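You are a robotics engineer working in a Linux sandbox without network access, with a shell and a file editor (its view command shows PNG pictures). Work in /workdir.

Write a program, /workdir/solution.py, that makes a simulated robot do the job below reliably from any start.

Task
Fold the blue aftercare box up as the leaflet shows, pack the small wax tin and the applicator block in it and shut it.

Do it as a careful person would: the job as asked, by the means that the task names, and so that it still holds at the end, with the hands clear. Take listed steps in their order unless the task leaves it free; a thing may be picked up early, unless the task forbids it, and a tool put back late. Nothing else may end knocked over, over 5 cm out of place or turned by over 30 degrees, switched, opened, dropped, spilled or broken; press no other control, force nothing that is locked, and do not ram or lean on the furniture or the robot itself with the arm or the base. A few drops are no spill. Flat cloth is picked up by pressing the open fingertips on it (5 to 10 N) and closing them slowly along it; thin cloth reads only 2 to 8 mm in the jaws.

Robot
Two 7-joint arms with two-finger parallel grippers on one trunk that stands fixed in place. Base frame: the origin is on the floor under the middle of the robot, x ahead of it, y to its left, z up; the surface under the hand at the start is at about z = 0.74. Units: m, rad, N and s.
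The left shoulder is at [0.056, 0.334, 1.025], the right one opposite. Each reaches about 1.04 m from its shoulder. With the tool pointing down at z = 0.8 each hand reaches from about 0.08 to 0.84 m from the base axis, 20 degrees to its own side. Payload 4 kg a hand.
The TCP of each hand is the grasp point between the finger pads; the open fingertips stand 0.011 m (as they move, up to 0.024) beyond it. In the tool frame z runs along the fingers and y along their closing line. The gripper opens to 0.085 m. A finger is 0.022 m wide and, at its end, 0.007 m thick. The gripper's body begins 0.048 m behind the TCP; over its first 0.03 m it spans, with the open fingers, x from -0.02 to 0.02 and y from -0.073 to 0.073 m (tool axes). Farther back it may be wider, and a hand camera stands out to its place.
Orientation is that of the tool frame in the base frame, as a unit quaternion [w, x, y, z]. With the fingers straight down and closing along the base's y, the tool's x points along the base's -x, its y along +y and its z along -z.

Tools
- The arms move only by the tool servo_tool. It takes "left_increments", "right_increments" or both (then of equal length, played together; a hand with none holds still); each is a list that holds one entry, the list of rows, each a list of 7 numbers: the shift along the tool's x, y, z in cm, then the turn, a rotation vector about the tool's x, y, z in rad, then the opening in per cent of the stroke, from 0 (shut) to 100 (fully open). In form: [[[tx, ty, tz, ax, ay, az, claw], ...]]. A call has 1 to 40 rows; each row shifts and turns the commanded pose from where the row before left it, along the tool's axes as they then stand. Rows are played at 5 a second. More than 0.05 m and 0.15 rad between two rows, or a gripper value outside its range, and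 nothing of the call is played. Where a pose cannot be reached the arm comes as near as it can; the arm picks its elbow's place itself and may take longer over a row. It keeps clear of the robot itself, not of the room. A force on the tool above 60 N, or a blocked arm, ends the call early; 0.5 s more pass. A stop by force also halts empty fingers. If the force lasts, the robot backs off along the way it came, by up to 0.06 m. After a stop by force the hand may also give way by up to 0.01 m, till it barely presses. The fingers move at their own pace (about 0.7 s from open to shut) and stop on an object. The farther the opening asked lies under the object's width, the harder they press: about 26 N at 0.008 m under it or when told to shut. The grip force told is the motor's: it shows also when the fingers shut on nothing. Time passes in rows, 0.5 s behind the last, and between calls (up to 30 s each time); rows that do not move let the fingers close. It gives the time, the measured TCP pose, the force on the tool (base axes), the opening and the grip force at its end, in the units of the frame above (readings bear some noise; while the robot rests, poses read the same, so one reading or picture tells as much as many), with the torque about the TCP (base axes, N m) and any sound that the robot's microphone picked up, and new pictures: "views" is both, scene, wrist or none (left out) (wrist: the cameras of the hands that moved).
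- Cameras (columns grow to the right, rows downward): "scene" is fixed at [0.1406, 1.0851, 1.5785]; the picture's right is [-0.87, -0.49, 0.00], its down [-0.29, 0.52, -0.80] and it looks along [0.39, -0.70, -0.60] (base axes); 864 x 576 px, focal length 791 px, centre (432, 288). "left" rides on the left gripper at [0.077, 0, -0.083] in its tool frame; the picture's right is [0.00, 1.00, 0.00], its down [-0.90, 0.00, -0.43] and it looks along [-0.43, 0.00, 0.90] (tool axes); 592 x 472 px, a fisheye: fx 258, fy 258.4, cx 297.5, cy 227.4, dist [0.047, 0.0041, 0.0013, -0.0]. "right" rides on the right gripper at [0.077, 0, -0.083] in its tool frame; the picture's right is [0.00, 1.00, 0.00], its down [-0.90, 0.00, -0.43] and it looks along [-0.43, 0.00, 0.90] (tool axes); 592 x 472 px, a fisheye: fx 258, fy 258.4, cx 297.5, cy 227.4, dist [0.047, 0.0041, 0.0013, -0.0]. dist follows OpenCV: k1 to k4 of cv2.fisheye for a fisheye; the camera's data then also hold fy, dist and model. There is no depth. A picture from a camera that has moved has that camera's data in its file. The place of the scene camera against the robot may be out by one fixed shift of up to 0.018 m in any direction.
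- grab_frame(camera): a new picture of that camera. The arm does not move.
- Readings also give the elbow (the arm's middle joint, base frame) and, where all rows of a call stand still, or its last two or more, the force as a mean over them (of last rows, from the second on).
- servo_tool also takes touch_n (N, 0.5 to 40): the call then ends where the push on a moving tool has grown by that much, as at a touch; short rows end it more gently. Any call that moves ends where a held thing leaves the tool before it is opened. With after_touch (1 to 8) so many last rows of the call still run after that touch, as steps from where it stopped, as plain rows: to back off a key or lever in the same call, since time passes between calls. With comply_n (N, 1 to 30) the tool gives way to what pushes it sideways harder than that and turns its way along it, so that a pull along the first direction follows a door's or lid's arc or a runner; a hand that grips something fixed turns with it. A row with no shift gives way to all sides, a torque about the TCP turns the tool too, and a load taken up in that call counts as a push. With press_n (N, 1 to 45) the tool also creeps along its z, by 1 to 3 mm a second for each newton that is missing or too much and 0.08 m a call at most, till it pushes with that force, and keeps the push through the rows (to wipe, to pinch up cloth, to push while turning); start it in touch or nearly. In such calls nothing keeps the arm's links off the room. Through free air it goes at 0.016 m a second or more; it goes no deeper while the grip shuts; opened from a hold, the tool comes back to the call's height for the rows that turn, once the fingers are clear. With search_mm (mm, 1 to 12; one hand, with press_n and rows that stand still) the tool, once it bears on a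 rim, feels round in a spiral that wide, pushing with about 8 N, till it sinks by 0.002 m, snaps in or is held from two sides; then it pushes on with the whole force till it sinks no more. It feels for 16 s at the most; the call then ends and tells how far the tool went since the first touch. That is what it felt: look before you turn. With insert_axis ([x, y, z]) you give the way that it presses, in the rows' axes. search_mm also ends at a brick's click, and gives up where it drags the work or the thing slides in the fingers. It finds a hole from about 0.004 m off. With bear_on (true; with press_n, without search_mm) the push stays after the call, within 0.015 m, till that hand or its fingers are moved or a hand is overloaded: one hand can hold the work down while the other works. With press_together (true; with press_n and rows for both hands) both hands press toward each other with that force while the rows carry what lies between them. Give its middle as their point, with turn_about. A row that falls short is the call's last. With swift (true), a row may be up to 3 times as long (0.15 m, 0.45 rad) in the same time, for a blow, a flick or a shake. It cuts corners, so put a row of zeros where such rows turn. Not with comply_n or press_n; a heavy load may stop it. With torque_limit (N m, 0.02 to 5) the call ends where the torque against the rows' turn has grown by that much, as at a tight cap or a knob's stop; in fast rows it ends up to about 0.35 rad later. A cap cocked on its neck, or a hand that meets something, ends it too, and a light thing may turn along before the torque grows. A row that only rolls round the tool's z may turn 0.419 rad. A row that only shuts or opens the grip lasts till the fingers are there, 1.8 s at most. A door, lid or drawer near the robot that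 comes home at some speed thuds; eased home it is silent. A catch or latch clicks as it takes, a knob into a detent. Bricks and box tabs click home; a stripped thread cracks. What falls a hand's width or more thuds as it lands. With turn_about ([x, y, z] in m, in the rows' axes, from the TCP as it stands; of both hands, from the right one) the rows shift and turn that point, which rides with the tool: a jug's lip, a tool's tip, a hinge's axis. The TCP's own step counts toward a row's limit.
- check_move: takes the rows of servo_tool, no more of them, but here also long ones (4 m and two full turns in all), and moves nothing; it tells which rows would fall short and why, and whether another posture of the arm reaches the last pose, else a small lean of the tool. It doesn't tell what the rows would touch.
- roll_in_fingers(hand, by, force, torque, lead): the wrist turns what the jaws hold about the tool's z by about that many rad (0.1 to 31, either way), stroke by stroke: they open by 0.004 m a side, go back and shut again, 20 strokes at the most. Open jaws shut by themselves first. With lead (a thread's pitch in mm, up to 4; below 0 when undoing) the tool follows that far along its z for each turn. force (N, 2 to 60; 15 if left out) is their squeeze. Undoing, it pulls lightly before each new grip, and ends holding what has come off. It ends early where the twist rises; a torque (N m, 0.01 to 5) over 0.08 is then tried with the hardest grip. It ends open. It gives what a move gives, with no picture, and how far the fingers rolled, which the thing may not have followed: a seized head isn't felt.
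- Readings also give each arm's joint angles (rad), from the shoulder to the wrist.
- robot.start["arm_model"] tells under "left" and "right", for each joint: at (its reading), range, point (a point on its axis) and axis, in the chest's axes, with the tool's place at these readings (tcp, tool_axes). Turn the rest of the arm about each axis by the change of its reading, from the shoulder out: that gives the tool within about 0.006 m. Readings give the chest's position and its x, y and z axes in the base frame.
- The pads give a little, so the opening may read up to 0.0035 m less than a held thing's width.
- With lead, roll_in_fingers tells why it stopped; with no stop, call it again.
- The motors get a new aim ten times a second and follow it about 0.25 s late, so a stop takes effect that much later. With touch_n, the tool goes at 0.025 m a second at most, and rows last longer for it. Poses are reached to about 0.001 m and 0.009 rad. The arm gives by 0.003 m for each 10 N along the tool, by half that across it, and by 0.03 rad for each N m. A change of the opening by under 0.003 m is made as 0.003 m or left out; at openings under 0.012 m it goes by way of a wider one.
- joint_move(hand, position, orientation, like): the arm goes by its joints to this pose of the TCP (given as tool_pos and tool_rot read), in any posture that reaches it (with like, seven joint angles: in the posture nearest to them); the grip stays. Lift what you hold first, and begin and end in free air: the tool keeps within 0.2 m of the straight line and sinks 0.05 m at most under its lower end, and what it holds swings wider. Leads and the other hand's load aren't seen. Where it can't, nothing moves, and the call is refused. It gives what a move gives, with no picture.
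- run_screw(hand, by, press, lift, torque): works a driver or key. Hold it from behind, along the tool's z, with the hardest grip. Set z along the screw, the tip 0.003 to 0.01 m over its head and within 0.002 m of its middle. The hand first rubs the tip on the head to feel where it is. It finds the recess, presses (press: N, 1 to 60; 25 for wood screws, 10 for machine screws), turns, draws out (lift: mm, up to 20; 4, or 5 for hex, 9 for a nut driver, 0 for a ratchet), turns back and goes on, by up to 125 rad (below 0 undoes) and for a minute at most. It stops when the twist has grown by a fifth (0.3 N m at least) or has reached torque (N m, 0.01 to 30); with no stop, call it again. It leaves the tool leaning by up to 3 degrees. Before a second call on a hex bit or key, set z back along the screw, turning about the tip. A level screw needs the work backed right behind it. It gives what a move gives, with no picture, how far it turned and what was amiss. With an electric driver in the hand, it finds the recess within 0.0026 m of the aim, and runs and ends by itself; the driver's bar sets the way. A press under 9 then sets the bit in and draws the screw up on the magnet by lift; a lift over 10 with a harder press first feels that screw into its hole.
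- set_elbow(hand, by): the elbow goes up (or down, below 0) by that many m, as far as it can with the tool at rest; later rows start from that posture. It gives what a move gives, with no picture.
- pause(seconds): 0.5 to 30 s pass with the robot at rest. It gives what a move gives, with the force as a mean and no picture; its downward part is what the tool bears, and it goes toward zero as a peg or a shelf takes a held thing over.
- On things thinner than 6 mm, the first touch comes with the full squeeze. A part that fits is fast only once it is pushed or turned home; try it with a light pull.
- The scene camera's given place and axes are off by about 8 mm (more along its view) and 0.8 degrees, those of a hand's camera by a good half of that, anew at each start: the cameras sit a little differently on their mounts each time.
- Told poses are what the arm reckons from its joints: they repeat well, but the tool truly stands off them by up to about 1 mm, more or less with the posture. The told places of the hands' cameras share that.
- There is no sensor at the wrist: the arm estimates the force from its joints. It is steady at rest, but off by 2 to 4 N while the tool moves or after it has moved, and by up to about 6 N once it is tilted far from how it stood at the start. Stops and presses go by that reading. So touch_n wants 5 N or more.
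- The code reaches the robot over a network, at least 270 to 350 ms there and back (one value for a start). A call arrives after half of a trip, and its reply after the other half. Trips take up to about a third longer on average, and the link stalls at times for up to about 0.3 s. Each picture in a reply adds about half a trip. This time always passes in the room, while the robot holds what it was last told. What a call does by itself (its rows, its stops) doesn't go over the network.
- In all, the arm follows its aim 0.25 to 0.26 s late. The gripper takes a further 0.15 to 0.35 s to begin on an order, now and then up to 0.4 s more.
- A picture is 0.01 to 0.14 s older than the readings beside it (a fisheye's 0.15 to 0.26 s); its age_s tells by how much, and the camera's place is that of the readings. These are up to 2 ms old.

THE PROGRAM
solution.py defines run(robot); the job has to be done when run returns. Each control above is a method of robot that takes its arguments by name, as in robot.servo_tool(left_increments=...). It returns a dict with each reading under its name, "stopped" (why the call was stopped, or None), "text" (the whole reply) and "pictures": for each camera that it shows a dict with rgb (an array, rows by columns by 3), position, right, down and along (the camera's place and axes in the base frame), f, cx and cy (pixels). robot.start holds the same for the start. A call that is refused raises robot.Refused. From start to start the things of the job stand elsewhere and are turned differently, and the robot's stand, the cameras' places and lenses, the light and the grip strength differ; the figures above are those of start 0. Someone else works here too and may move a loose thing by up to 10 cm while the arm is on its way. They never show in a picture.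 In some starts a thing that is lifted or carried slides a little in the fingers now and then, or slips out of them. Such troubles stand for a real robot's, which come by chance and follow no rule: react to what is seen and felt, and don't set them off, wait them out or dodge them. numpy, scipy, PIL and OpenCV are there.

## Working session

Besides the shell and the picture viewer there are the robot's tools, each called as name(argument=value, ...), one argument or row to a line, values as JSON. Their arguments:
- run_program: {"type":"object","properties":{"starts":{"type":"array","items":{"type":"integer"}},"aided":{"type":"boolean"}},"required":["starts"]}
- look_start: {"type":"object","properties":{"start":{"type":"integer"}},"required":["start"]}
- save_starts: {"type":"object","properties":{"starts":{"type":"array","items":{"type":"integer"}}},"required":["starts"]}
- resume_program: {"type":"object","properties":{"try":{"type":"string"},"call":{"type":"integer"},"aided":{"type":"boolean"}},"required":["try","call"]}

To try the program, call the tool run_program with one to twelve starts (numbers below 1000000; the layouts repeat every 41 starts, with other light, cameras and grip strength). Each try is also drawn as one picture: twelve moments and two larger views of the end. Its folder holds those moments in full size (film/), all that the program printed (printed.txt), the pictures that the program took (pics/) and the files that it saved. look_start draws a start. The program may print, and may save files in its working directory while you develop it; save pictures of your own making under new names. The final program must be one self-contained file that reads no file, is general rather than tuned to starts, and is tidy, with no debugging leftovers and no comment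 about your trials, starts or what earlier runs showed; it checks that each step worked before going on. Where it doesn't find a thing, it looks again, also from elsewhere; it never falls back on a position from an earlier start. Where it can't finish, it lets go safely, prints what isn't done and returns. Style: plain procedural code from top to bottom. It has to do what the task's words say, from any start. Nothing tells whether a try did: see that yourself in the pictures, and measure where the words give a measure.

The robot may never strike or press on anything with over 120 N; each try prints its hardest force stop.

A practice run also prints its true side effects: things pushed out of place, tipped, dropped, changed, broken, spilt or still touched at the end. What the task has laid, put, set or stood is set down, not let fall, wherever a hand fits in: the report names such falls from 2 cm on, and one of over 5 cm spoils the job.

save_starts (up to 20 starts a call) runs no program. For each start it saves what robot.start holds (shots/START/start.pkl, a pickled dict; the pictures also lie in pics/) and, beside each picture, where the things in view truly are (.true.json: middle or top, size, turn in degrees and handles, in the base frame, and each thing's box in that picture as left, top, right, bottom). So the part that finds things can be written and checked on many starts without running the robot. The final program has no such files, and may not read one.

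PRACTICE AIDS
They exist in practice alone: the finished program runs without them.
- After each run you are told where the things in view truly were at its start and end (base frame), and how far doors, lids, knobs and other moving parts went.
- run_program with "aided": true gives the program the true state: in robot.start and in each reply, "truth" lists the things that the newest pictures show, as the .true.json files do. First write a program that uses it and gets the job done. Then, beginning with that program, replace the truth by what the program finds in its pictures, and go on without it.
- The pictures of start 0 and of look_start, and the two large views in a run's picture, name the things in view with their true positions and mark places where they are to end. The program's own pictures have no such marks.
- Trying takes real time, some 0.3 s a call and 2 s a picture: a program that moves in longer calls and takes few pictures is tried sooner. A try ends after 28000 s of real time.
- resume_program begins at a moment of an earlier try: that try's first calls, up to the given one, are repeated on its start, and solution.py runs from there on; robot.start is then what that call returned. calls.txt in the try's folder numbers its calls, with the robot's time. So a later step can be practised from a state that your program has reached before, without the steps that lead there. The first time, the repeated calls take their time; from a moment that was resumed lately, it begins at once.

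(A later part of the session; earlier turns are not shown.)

run_program(
  starts=[7],
  aided=true,
)

```text
start 7: the program ran to its end; ended at 94 s after 14 calls; force stops 0; side effects: care box is still touched; picture: runs/019_start7/film.png
truly, at the start (base frame, m): blue aftercare box middle [0.552, 0.183, 0.741], turned 3.0 degrees; small wax tin middle [0.586, -0.079, 0.749], turned 139.0 degrees; blue aftercare box inside top [0.552, 0.185, 0.743], turned 3.0 degrees; applicator block middle [0.718, -0.081, 0.749], turned 113.0 degrees; blue aftercare box left side middle [0.45, 0.177, 0.741], turned to -0.0 degrees (shut 90.0, open 0.0); blue aftercare box left back ear middle [0.444, 0.284, 0.741], turned to 0.0 degrees (shut 90.0, open 0.0); blue aftercare box left front ear middle [0.456, 0.07, 0.741], turned to -0.0 degrees (shut 90.0, open 0.0); blue aftercare box back wall middle [0.546, 0.29, 0.741], turned to -0.0 degrees (shut 90.0, open 0.0); blue aftercare box front wall middle [0.558, 0.076, 0.741], turned to -0.0 degrees (shut 90.0, open 0.0); blue aftercare box wall top middle [0.56, 0.047, 0.741], turned to -0.0 degrees (shut 90.0, open 0.0); blue aftercare box left lid wing middle [0.448, 0.39, 0.741], turned to 0.0 degrees (shut 90.0, open 0.0); blue aftercare box inner wall middle [0.562, 0.019, 0.741], turned to 0.0 degrees (shut 90.0, open 0.0); blue aftercare box right side middle [0.654, 0.189, 0.741], turned to -0.0 degrees (shut 90.0, open 0.0); blue aftercare box lid middle [0.54, 0.392, 0.741], turned to 0.0 degrees (shut 90.0, open 0.0); blue aftercare box right back ear middle [0.647, 0.296, 0.741], turned to 0.0 degrees (shut 90.0, open 0.0); blue aftercare box right front ear middle [0.66, 0.082, 0.741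], turned to -0.0 degrees (shut 90.0, open 0.0)
truly, at the end (base frame, m): blue aftercare box middle [0.553, 0.184, 0.741], turned 3.0 degrees; small wax tin middle [0.586, -0.079, 0.749], turned 139.0 degrees; blue aftercare box inside top [0.553, 0.185, 0.743], turned 3.0 degrees; blue aftercare box left side middle [0.475, 0.179, 0.767], turned to 86.9 degrees (shut 90.0, open 0.0); blue aftercare box back wall middle [0.547, 0.291, 0.741], turned to 0.0 degrees (shut 90.0, open 0.0); blue aftercare box right side middle [0.655, 0.19, 0.741], turned to 0.0 degrees (shut 90.0, open 0.0); blue aftercare box right front ear middle [0.661, 0.082, 0.742], turned to -0.0 degrees (shut 90.0, open 0.0); blue aftercare box front wall middle [0.559, 0.076, 0.741], turned to -0.0 degrees (shut 90.0, open 0.0); blue aftercare box left back ear middle [0.463, 0.284, 0.767], turned to -12.3 degrees (shut 90.0, open 0.0); blue aftercare box left front ear middle [0.475, 0.072, 0.767], turned to -12.3 degrees (shut 90.0, open 0.0); blue aftercare box right back ear middle [0.648, 0.296, 0.741], turned to 0.0 degrees (shut 90.0, open 0.0); blue aftercare box wall top middle [0.561, 0.048, 0.742], turned to -0.0 degrees (shut 90.0, open 0.0); blue aftercare box inner wall middle [0.563, 0.019, 0.742], turned to -0.0 degrees (shut 90.0, open 0.0); leaflet middle [0.821, 0.25, 0.873], turned -95.0 degrees; blue aftercare box lid middle [0.541, 0.392, 0.741], turned to -0.0 degrees (shut 90.0, open 0.0); blue aftercare box left lid wing middle [0.449, 0.39, 0.742], turned to 0.0 degrees (shut 90.0, open 0.0)
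truly, parts that move: blue aftercare box left side turns from 90 (shut) to 0 (open) degrees: -0 at the start, -0 to 145.6 on the way, 86.9 at the end; blue aftercare box left back ear turns from 90 (shut) to 0 (open) degrees: 0 at the start, -26.2 to 0 on the way, -12.3 at the end; blue aftercare box left front ear turns from 90 (shut) to 0 (open) degrees: -0 at the start, -26.3 to -0 on the way, -12.3 at the end; blue aftercare box back wall turns from 90 (shut) to 0 (open) degrees: -0 at the start, -0 to -0 on the way, 0 at the end; blue aftercare box front wall turns from 90 (shut) to 0 (open) degrees: -0 at the start, -0 to -0 on the way, -0 at the end; blue aftercare box wall top turns from 90 (shut) to 0 (open) degrees: -0 at the start, -0 to -0 on the way, -0 at the end; blue aftercare box left lid wing turns from 90 (shut) to 0 (open) degrees: 0 at the start, 0 to 0 on the way, 0 at the end; blue aftercare box inner wall turns from 90 (shut) to 0 (open) degrees: 0 at the start, 0 to 0 on the way, -0 at the end
       box=[0.552, 0.183, 0.741] 3.0 t0
[pre] 8s l [-19.3  92.3 171. ] e[ 0.7  1.1 -0.2] 0.2d F[-0. -0.  1.] o0.0 oF[-2. -1.  2.] 
[pre] 8s r [-100.5 -155.8  138.1] e[-0.5  0.1  0.1] 0.1d F[-2. -1.  2.] o50.5 oF[-0. -0.  1.] 
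[hold] 10s l [ 0.5  6.7 33.1] e[ 0.5  0.1 -0.3] 0.4d F[-2. -1.  1.] o0.0 oF[-1.  0.  2.] 
[bear] 12s l [ 0.7  7.2 28.1] e[ 0.7  0.6 -5.3] 0.3d F[-11.   3.  36.] o0.0 oF[-1.  0.  2.] 
[bear2] 14s l [ 0.2  7.3 28.1] e[ 7.6 -1.   0. ] 1.2d F[-0. -1. 34.] o0.0 oF[-1.  0.  2.] 
[pre] 16s r [-112.8  -11.    38.3] e[-0.7  0.2 -0.5] 0.2d F[ 0. -1.  1.] o50.5 oF[ 0. -1. 33.] 
       box=[0.552, 0.183, 0.741] 3.0 t0
[in] 19s r [-102.4  -10.    25.1] e[-9.7  1.2  0.6] 1.3d F[-12.  -1.   7.] o52.1 oF[ 0. -1. 34.] 
[arc] 24s r [-70.9  -9.8  72.5] e[-6.8  1.4  5.8] 1.0d F[-10.  -2.  12.] o51.6 oF[ 1. -1. 34.] 
[rel] 27s r [-113.3  -45.5   93.3] e[-1.2  0.6 -0.5] 0.2d F[-0.  0.  0.] o50.5 oF[ 0. -1. 34.] 
      ls=32 box=[0.552, 0.183, 0.741] 3.0 t0
[close] 29s r [-145.4  -46.8   32.3] e[-0.6  0.4 -0.2] 0.1d F[-1. -0.  1.] o0.0 oF[ 0. -1. 34.] 
[bend] 34s r [-57.4 -46.5  47.1] e[-3.3  0.7  7.1] 0.1d F[-10.  -4.  13.] o0.0 oF[ 1. -1. 33.] 
      lbe=-16 lfe=-16 ls=143 box=[0.552, 0.183, 0.741] 3.0 t0
[rel] 89s r [-112.9  -66.9  114.6] e[-1.   0.3  0.1] 0.2d F[-0. -1. -0.] o0.0 oF[ 1. -1. 34.] 
      lbe=-12 lfe=-12 ls=87 box=[0.553, 0.184, 0.741] 3.0 t0
   !! right hand out of reach, approached as far as the arm can: row 8 (row 8: joint 4 at its end (1 is at the shoulder); short by 0.032 m and 0.0 rad)
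[pre] 93s r [ 94.2 -55.9 102.7] e[-17.9 -44.7  63.9] 0.4d F[-1.  0.  2.] o50.5 oF[ 2. -1. 34.]
```

```bash
cd /workdir; head -32 $(ls -d runs/* | tail -1)/printed.txt
```

```text
       box=[0.552, 0.183, 0.741] 3.0 t0
[pre] 8s l [-19.3  92.3 171. ] e[ 0.7  1.1 -0.2] 0.2d F[-0. -0.  1.] o0.0 oF[-2. -1.  2.] 
[pre] 8s r [-100.5 -155.8  138.1] e[-0.5  0.1  0.1] 0.1d F[-2. -1.  2.] o50.5 oF[-0. -0.  1.] 
[hold] 10s l [ 0.5  6.7 33.1] e[ 0.5  0.1 -0.3] 0.4d F[-2. -1.  1.] o0.0 oF[-1.  0.  2.] 
[bear] 12s l [ 0.7  7.2 28.1] e[ 0.7  0.6 -5.3] 0.3d F[-11.   3.  36.] o0.0 oF[-1.  0.  2.] 
[bear2] 14s l [ 0.2  7.3 28.1] e[ 7.6 -1.   0. ] 1.2d F[-0. -1. 34.] o0.0 oF[-1.  0.  2.] 
[pre] 16s r [-112.8  -11.    38.3] e[-0.7  0.2 -0.5] 0.2d F[ 0. -1.  1.] o50.5 oF[ 0. -1. 33.] 
       box=[0.552, 0.183, 0.741] 3.0 t0
[in] 19s r [-102.4  -10.    25.1] e[-9.7  1.2  0.6] 1.3d F[-12.  -1.   7.] o52.1 oF[ 0. -1. 34.] 
[arc] 24s r [-70.9  -9.8  72.5] e[-6.8  1.4  5.8] 1.0d F[-10.  -2.  12.] o51.6 oF[ 1. -1. 34.] 
[rel] 27s r [-113.3  -45.5   93.3] e[-1.2  0.6 -0.5] 0.2d F[-0.  0.  0.] o50.5 oF[ 0. -1. 34.] 
      ls=32 box=[0.552, 0.183, 0.741] 3.0 t0
[close] 29s r [-145.4  -46.8   32.3] e[-0.6  0.4 -0.2] 0.1d F[-1. -0.  1.] o0.0 oF[ 0. -1. 34.] 
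[bend] 34s r [-57.4 -46.5  47.1] e[-3.3  0.7  7.1] 0.1d F[-10.  -4.  13.] o0.0 oF[ 1. -1. 33.] 
      lbe=-16 lfe=-16 ls=143 box=[0.552, 0.183, 0.741] 3.0 t0
[rel] 89s r [-112.9  -66.9  114.6] e[-1.   0.3  0.1] 0.2d F[-0. -1. -0.] o0.0 oF[ 1. -1. 34.] 
      lbe=-12 lfe=-12 ls=87 box=[0.553, 0.184, 0.741] 3.0 t0
   !! right hand out of reach, approached as far as the arm can: row 8 (row 8: joint 4 at its end (1 is at the shoulder); short by 0.032 m and 0.0 rad)
[pre] 93s r [ 94.2 -55.9 102.7] e[-17.9 -44.7  63.9] 0.4d F[-1.  0.  2.] o50.5 oF[ 2. -1. 34.] 
```

```bash
cd /workdir && ls && ls dev && cat dev/lib1.py && cat dev/e5.py
```

```text
dev
pics
runs
shots
solution.py
start0
cam.py
e1.py
e2.py
e3.py
e4.py
e5.py
geo.py
hand.py
lib0.py
lib1.py
m.png
mont.py
sumry.py
import numpy as np, time, pickle
from scipy.spatial.transform import Rotation as Rot
np.set_printoptions(precision=1, suppress=True, linewidth=200)
S = {}; A={}
F,B='right','left'
def quat_R(q): return Rot.from_quat([q[1],q[2],q[3],q[0]]).as_matrix()
def rx(a): return Rot.from_euler('x',a,degrees=True).as_matrix()
def ry(a): return Rot.from_euler('y',a,degrees=True).as_matrix()
def rz(a): return Rot.from_euler('z',a,degrees=True).as_matrix()
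def cos(a): return np.cos(np.radians(a))
def sin(a): return np.sin(np.radians(a))
DOWN=np.diag([-1.,1,-1]); N=(None,None,None)
def V(*a): return np.array(a,float)
def init(robot):
    S['robot']=robot; S['last']=robot.start
    for h in('left','right'):
        S[h]=(*meas(h),min(85,robot.start[h+'_opening']*1000))
    if not update(robot.start): see('left','right','scene')
def meas(h):
    r=S['last']; return np.array(r[h+'_tool_pos'])*1000,quat_R(r[h+'_tool_rot'])
def update(r):
    T={x['name'].replace('blue aftercare box ',''):x for x in r.get('truth') or []}; S.setdefault('T',{}).update(T)
    new={(''.join(w[0] for w in n.split()) if n!='lid' else n):t['now'] for n,t in T.items() if 'now' in t}; A.update(new)
    b=T.get('blue aftercare box')
    if b: S['c']=V(b['centre'][0],b['centre'][1],0.74)*1000; S['B']=rz(b['yaw'])
    if T: print('     ',' '.join(f"{k}={v:.0f}" for k,v in sorted(new.items()) if abs(v)>1),b and f"box={b['centre']} {b['yaw']} t{b['tilt']}")
    return b
def see(*cams):
    for c in cams: update(S['robot'].grab_frame(camera=c))
def tipz(g):
    s0=0.12; f=lambda s:np.sqrt(1-s*s)
    return 24-13*(f(s0)-f(s0+g/85*0.535))/(f(s0)-f(s0+0.535))
def at(pt,R,g,tp=(0,0,0)):
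    return (V(*pt)-R@(V(*tp)+[0,0,tipz(g)]),R,g)
def now(h):
    p,R,g=S[h]; return S['B'].T@(p-S['c']),S['B'].T@R,g
def shifted(h,d,g=None): return (now(h)[0]+V(*d),None,g)
def line(h,wps,step,turn):
    p,R,c=now(h); out=[]
    for w in wps:
        q,Q,d=w
        q=p if q is None else np.array(q); Q=R if Q is None else Q; d=c if d is None else d
        rv=Rot.from_matrix(R.T@Q).as_rotvec()
        n=max(1,int(np.ceil(max(np.linalg.norm(q-p)/step,np.linalg.norm(rv)/turn)-1e-6)))
        for i in range(1,n+1): out.append((S['c']+S['B']@(p+(q-p)*i/n),S['B']@R@Rot.from_rotvec(rv*i/n).as_matrix(),d))
        p,R,c=q,Q,d
    return out
def play(paths,tag='',step=35,turn=0.14,views=None,**kw):
    paths={h:line(h,v,step,turn) for h,v in paths.items()}
    n=max(len(v) for v in paths.values())
    paths={h:v+[v[-1]]*(n-len(v)) for h,v in paths.items()}
    for i in range(0,n,40):
        a=dict(kw)
        for h,v in paths.items():
            p,R,_=S[h]; rows=[]
            for q,Q,c in v[i:i+40]:
                rows.append([*map(float,R.T@(q-p)/10),*map(float,Rot.from_matrix(R.T@Q).as_rotvec()),float(np.clip(c/0.85,0,100))]); p,R=q,Q
            a[h+'_increments']=[rows]; S[h]=(p,R,c)
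        if views and i+40>=n: a['views']=views
        r=S['last']=S['robot'].servo_tool(**a)
        extra=[l for l in r['text'].split('\n') if not l.startswith(('time_s','left_','right_','chest','left joints','right joints','stopped in'))]
        if extra: print('   !!',' | '.join(extra)[:400])
        short=any('short' in l or 'as near' in l for l in extra)
        if r['stopped'] or short: break
    for h in paths:
        p,R=meas(h); o='left' if h=='right' else 'right'
        print(f"[{tag}] {r['time_s']:.0f}s {h[0]} {S['B'].T@(p-S['c'])} e{S['B'].T@(p-S[h][0])} {np.degrees(Rot.from_matrix(R.T@S[h][1]).magnitude()):.1f}d F{np.round(S['B'].T@np.array(r[h+'_force']))} o{r[h+'_opening']*1000:.1f} oF{np.round(S['B'].T@np.array(r[o+'_force']))}",(r['stopped'] or '')[:60])
        if short or r['stopped']: S[h]=(p,R,S[h][2])
        elif 'press_n' in kw: S[h]=(V(*S[h][0][:2],p[2]),*S[h][1:])
    if short: raise SystemExit
    if views: update(r)
    return r
def go(h,*wps,**kw): return play({h:wps},**kw)
def bear(h,f,lat=(0,0)):
    ax=lambda:list(S[h][1].T@[0,0,-1.])
    r=go(h,*[N]*7,press_n=f,bear_on=True,insert_axis=ax(),tag='bear')
    d=(V(*lat,0)+S['B'].T@np.array(r[h+'_force']))/1.45; d[2]=0
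    return go(h,shifted(h,d),N,N,step=4,press_n=f,bear_on=True,insert_axis=ax(),tag='bear2')
def letgo(h,up=30):
    p,R=meas(h); p=S['B'].T@(p-S['c'])
    go(h,(p+[0,0,3],None,None),(p+[0,0,up],None,None),step=15,tag='letgo')
YF=rz(-270)@DOWN; YB=rz(270)@DOWN
# F at YF: tool +x = -y, tool +y = -x.  B at YB: tool +x = +y, tool +y = +x
def start_pose():
    play({B:[at((-40,130,200),rz(90)@DOWN,0),at((-40,130,200),rz(180)@DOWN,0),at((-20,80,150),rx(-28)@YB,0)],
          F:[at((-40,-250,200),rz(-90)@DOWN,50),at((-40,-250,200),rz(-180)@DOWN,50),at((-100,-150,120),rx(18)@YF,50)]},tag='pre')
def side(s):
    g=50; R=rx(18)@ry(6*s)@YF; tp=(11,-s*g/2,0); y=-15; push=12; z0=0.7
    go(F,at((s*100,-90,90),R,g,tp),at((s*135,y-20,70),R,g,tp),at((s*135,y,15),R,g,tp),tag='pre',views='wrist')
    go(F,at((s*132,y,z0),R,g,tp),N,at((s*(127.5-push),y,z0),R,g,tp),N,step=5,tag='in')
    def arc(a,r): return at((s*(76.5+(51-r)*cos(a)),y,z0+(51-r)*sin(a)),R,g,tp)
    go(F,*[arc(a,push-max(0,a-40)/8) for a in np.arange(4,77,4)],N,tag='arc')
    go(F,at((s*135,y,52),R,g,tp),at((s*135,-50,70),R,g,tp),step=10,tag='rel',views='wrist')
    R=rx(20)@ry(12*s)@YF; tp=(11,s*7,0); y=-50
    def arc(a,r): return at((s*(76.5+r*cos(a)+1.5*sin(a)),y,1.5+r*sin(a)-1.5*cos(a)),R,0,tp)
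    go(F,at((s*133,y,60),R,0,tp),N,at((s*133,y,8),R,0,tp),step=20,tag='close')
    go(F,*[arc(a,37) for a in range(20,161,10)],N,N,step=10,tag='bend',views='wrist')
    S['robot'].pause(seconds=30); S['robot'].pause(seconds=20)
    go(F,*[arc(a,37) for a in range(150,69,-10)],at((s*100,-70,90),R,0,tp),step=15,tag='rel',views='wrist')
def ear(h,s,e,amax):
    """s: side sign, e: end sign"""
    R=rx(-e*10)@(YF if h==F else YB); z=16; r=45
    def pt(a,z=z,off=0):
        u=V(-s*sin(a),e*cos(a)); n=V(s*cos(a),e*sin(a))
        c=V(s*76.5,e*78.2)+u*r+n*(off+1.5+8*abs(n[0])+11*abs(n[1]))
        return at((*c,z),R,0)
    a0=A[('l' if s<0 else 'r')+('f' if e<0 else 'b')+'e']-15
    go(h,(V(*now(h)[0][:2],max(now(h)[0][2],95)),None,0),pt(a0,70),pt(a0),step=25,tag='pre')
    go(h,*[pt(a) for a in np.linspace(a0,amax,20)],N,N,step=12,tag='ear',views='wrist')
    go(h,*[pt(a) for a in np.linspace(amax,65,8)],pt(65,70),step=15,tag='rel',views='wrist')
def run(robot):
    init(robot); start_pose()
    go(B,at((0,5,7),rx(-28)@YB,0,(11,0,0)),tag='hold'); bear(B,35)
    side(-1); side(1)
    letgo(B,10); go(B,at((0,40,7),rx(-25)@YB,0,(11,0,0)),tag='hold'); bear(B,30)
    ear(F,-1,-1,160); ear(F,1,-1,160)
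```

```bash
cd /workdir && cat dev/hand.py dev/geo.py dev/cam.py dev/mont.py dev/sumry.py; ls runs; ls shots | head -60
```

```text
import numpy as np
from scipy.spatial.transform import Rotation as Rot
def tipz(c):
    s0=0.12; l=57.15
    s=s0+c/100*42.5/l*0.72
    f=lambda s:np.sqrt(1-s*s)
    return 24-13*(f(s0)-f(s))/(f(s0)-f(s0+42.5/l*0.72))
def prism(yz,hx): return np.array([[sx*hx,y,z] for sx in(-1,1) for y,z in yz],float)
def cyl(r,z0,z1,n=12): return np.array([[r*np.cos(a),r*np.sin(a),z] for z in(z0,z1) for a in np.arange(n)*2*np.pi/n])
def boxp(x0,x1,y0,y1,z0,z1): return np.array([[x,y,z] for x in(x0,x1) for y in(y0,y1) for z in(z0,z1)],float)
def hand_parts(c):
    g=c*0.425; t=tipz(c); P={}
    ky=63+10*c/100
    for s in(-1,1):
        P[f'tip{s}']=prism([(s*g,t),(s*(g+7),t),(s*(g+7),t-38),(s*g,t-38)],11)
        P[f'fol{s}']=prism([(s*(g+7),t-12),(s*(g+13),t-20),(s*(g+16),t-40),(s*(g+10),t-52),(s*(g),t-50)],8)
        P[f'ink{s}']=prism([(s*(g+1),t-42),(s*(g+12),t-42),(s*(g+13),t-52),(s*19,-75),(s*6,-70)],19.5)
        P[f'out{s}']=prism([(s*(g+10),t-38),(s*(g+31),t-35),(s*ky,-52-20*c/100),(s*ky,-85),(s*30,-85)],13.5)
    P['palm']=prism([(-37,-48),(37,-48),(42,-80),(-42,-80)],20)
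    P['base']=cyl(39,-78,-142)
    P['wrist']=cyl(42,-142,-310)
    a=np.array([-0.43,0,0.9]); d=np.array([-0.9,0,-0.43])
    P['cam']=np.array([np.array([77,y,-83])+a*u+d*v for y in(-18,18) for u in(0,-30) for v in(-18,18)])
    P['back']=boxp(-64,-36,-24,24,-135,-88)
    P['vis']=boxp(35,80,-47,47,-175,-140)
    return P
import json,glob,numpy as np,collections
def truth(s):
    T={}
    for f in glob.glob(f'/workdir/shots/{s}/pics/*.true.json'):
        for t in json.load(open(f))['things']: T[t['name'].replace('blue aftercare box ','')]=t
    return T
def pose(T):
    b=T['blue aftercare box']; c=np.array(b['centre'])
    if 'lid flap' in T and 'inner wall' in T:
        d=np.array(T['lid flap']['centre'])+np.array(T['lid flap']['pivot'])+np.array(T['lid flap']['handles'][0])-np.array(T['inner wall']['centre'])-np.array(T['inner wall']['pivot'])-np.array(T['inner wall']['handles'][0])
        return c,np.arctan2(d[1],d[0])-np.pi/2
    return c,np.radians(b['yaw'])
if __name__=='__main__':
    A=collections.defaultdict(lambda:collections.defaultdict(list))
    for s in range(41):
        T=truth(s); c,a=pose(T)
        R=np.array([[np.cos(a),-np.sin(a),0],[np.sin(a),np.cos(a),0],[0,0,1]])
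        if 'leaflet' in T: print(s,T['leaflet'])
        for n,t in T.items():
            if 'pivot' in t:
                for k in('centre','pivot'): A[n][k].append(R.T@(np.array(t[k])-c)*1000)
                A[n]['axis'].append(R.T@np.array(t['axis']))
                if 'handles' in t: A[n]['h'].append(R.T@(np.array(t['handles'][0])-c)*1000)
                A[n]['now'].append([t['now']]+t['shut_open'])
    np.set_printoptions(precision=1,suppress=True)
    for n in sorted(A): print(n,*[(k,np.mean(v,0)) for k,v in A[n].items()], np.max(A[n]['now'],0))
import numpy as np, cv2, json
from PIL import Image
def load(path):
    d=json.load(open(path.replace('.png','.json')))
    d={k:(np.array(v) if isinstance(v,list) else v) for k,v in d.items()}
    d['rgb']=np.array(Image.open(path).convert('RGB')); return d
def project(c,P):
    d=np.asarray(P)-c['position']; x,y,z=d@c['right'],d@c['down'],d@c['along']
    if c.get('model')=='fisheye':
        r=np.hypot(x,y)+1e-12; t=np.arctan2(r,z); k=c['dist']
        td=t*(1+k[0]*t**2+k[1]*t**4+k[2]*t**6+k[3]*t**8)
        return np.stack([c['cx']+c['f']*td*x/r,c['cy']+c['fy']*td*y/r],-1)
    return np.stack([c['cx']+c['f']*x/z,c['cy']+c['f']*y/z],-1)
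def rect(c,o,yaw,x0,x1,y0,y1,s=3,z=0.743):
    # rows: box x, cols: box y
    ys=np.arange(y0,y1,1/s); xs=np.arange(x0,x1,1/s); Y,X=np.meshgrid(ys,xs)
    a=np.radians(yaw)
    P=np.stack([o[0]+(X*np.cos(a)-Y*np.sin(a))/1000,o[1]+(X*np.sin(a)+Y*np.cos(a))/1000,X*0+z],-1)
    uv=project(c,P).astype(np.float32)
    return cv2.remap(c['rgb'],uv[...,0],uv[...,1],cv2.INTER_CUBIC)
import sys,glob,os
from PIL import Image, ImageDraw
# usage: mont.py cols scale files...   (files relative to latest run or with run prefix N:)
cols=int(sys.argv[1]); sc=float(sys.argv[2])
last=sorted(glob.glob('/workdir/runs/*'))[-1]
fs=[]
for a in sys.argv[3:]:
    if ':' in a: n,a=a.split(':'); last=glob.glob(f'/workdir/runs/{int(n):03d}_*')[0]
    fs+=sorted(glob.glob(f'{last}/{a}' if '/' in a else f'{last}/pics/{a}*.png'))
ims=[Image.open(f).convert('RGB') for f in fs]
w=int(max(i.width for i in ims)*sc); h=int(max(i.height for i in ims)*sc)
M=Image.new('RGB',(w*cols,h*((len(ims)+cols-1)//cols)))
for k,(i,f) in enumerate(zip(ims,fs)):
    i=i.resize((int(i.width*sc),int(i.height*sc)),Image.LANCZOS).point(lambda v:int(255*(v/255)**0.75)); ImageDraw.Draw(i).text((3,3),os.path.basename(f),fill=(255,255,0)); M.paste(i,(k%cols*w,k//cols*h))
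M.save('/workdir/dev/m.png'); print(M.size,len(ims))
import json,glob,sys,pickle
for s in range(int(sys.argv[1]),int(sys.argv[2])):
    T={}
    for f in glob.glob(f'shots/{s}/pics/*.true.json'):
        for t in json.load(open(f))['things']: T[t['name']]=t
    d=pickle.load(open(f'shots/{s}/start.pkl','rb'))
    b=T['blue aftercare box']
    print(s,b['centre'],b['size'],b['yaw'],'| tin',*[T.get('small wax tin',{}).get(k) for k in('centre','size')],'| blk',*[T.get('applicator block',{}).get(k) for k in('centre','size','yaw')], [n for n in T if not n.startswith('blue aft') and n not in('small wax tin','applicator block')], d['left_tool_pos'],d['right_tool_pos'])
004_start7
005_start7
006_start7
007_start7
008_start7
009_start7
010_start7
011_start7
012_start7
013_start7
014_start7
015_start7
016_start7
017_start7
018_start7
019_start7
0
1
10
11
12
13
14
15
16
17
18
19
2
20
21
22
23
24
25
26
27
28
29
3
30
31
32
33
34
35
36
37
38
39
4
40
41
42
5
52
58
6
7
8
9
```

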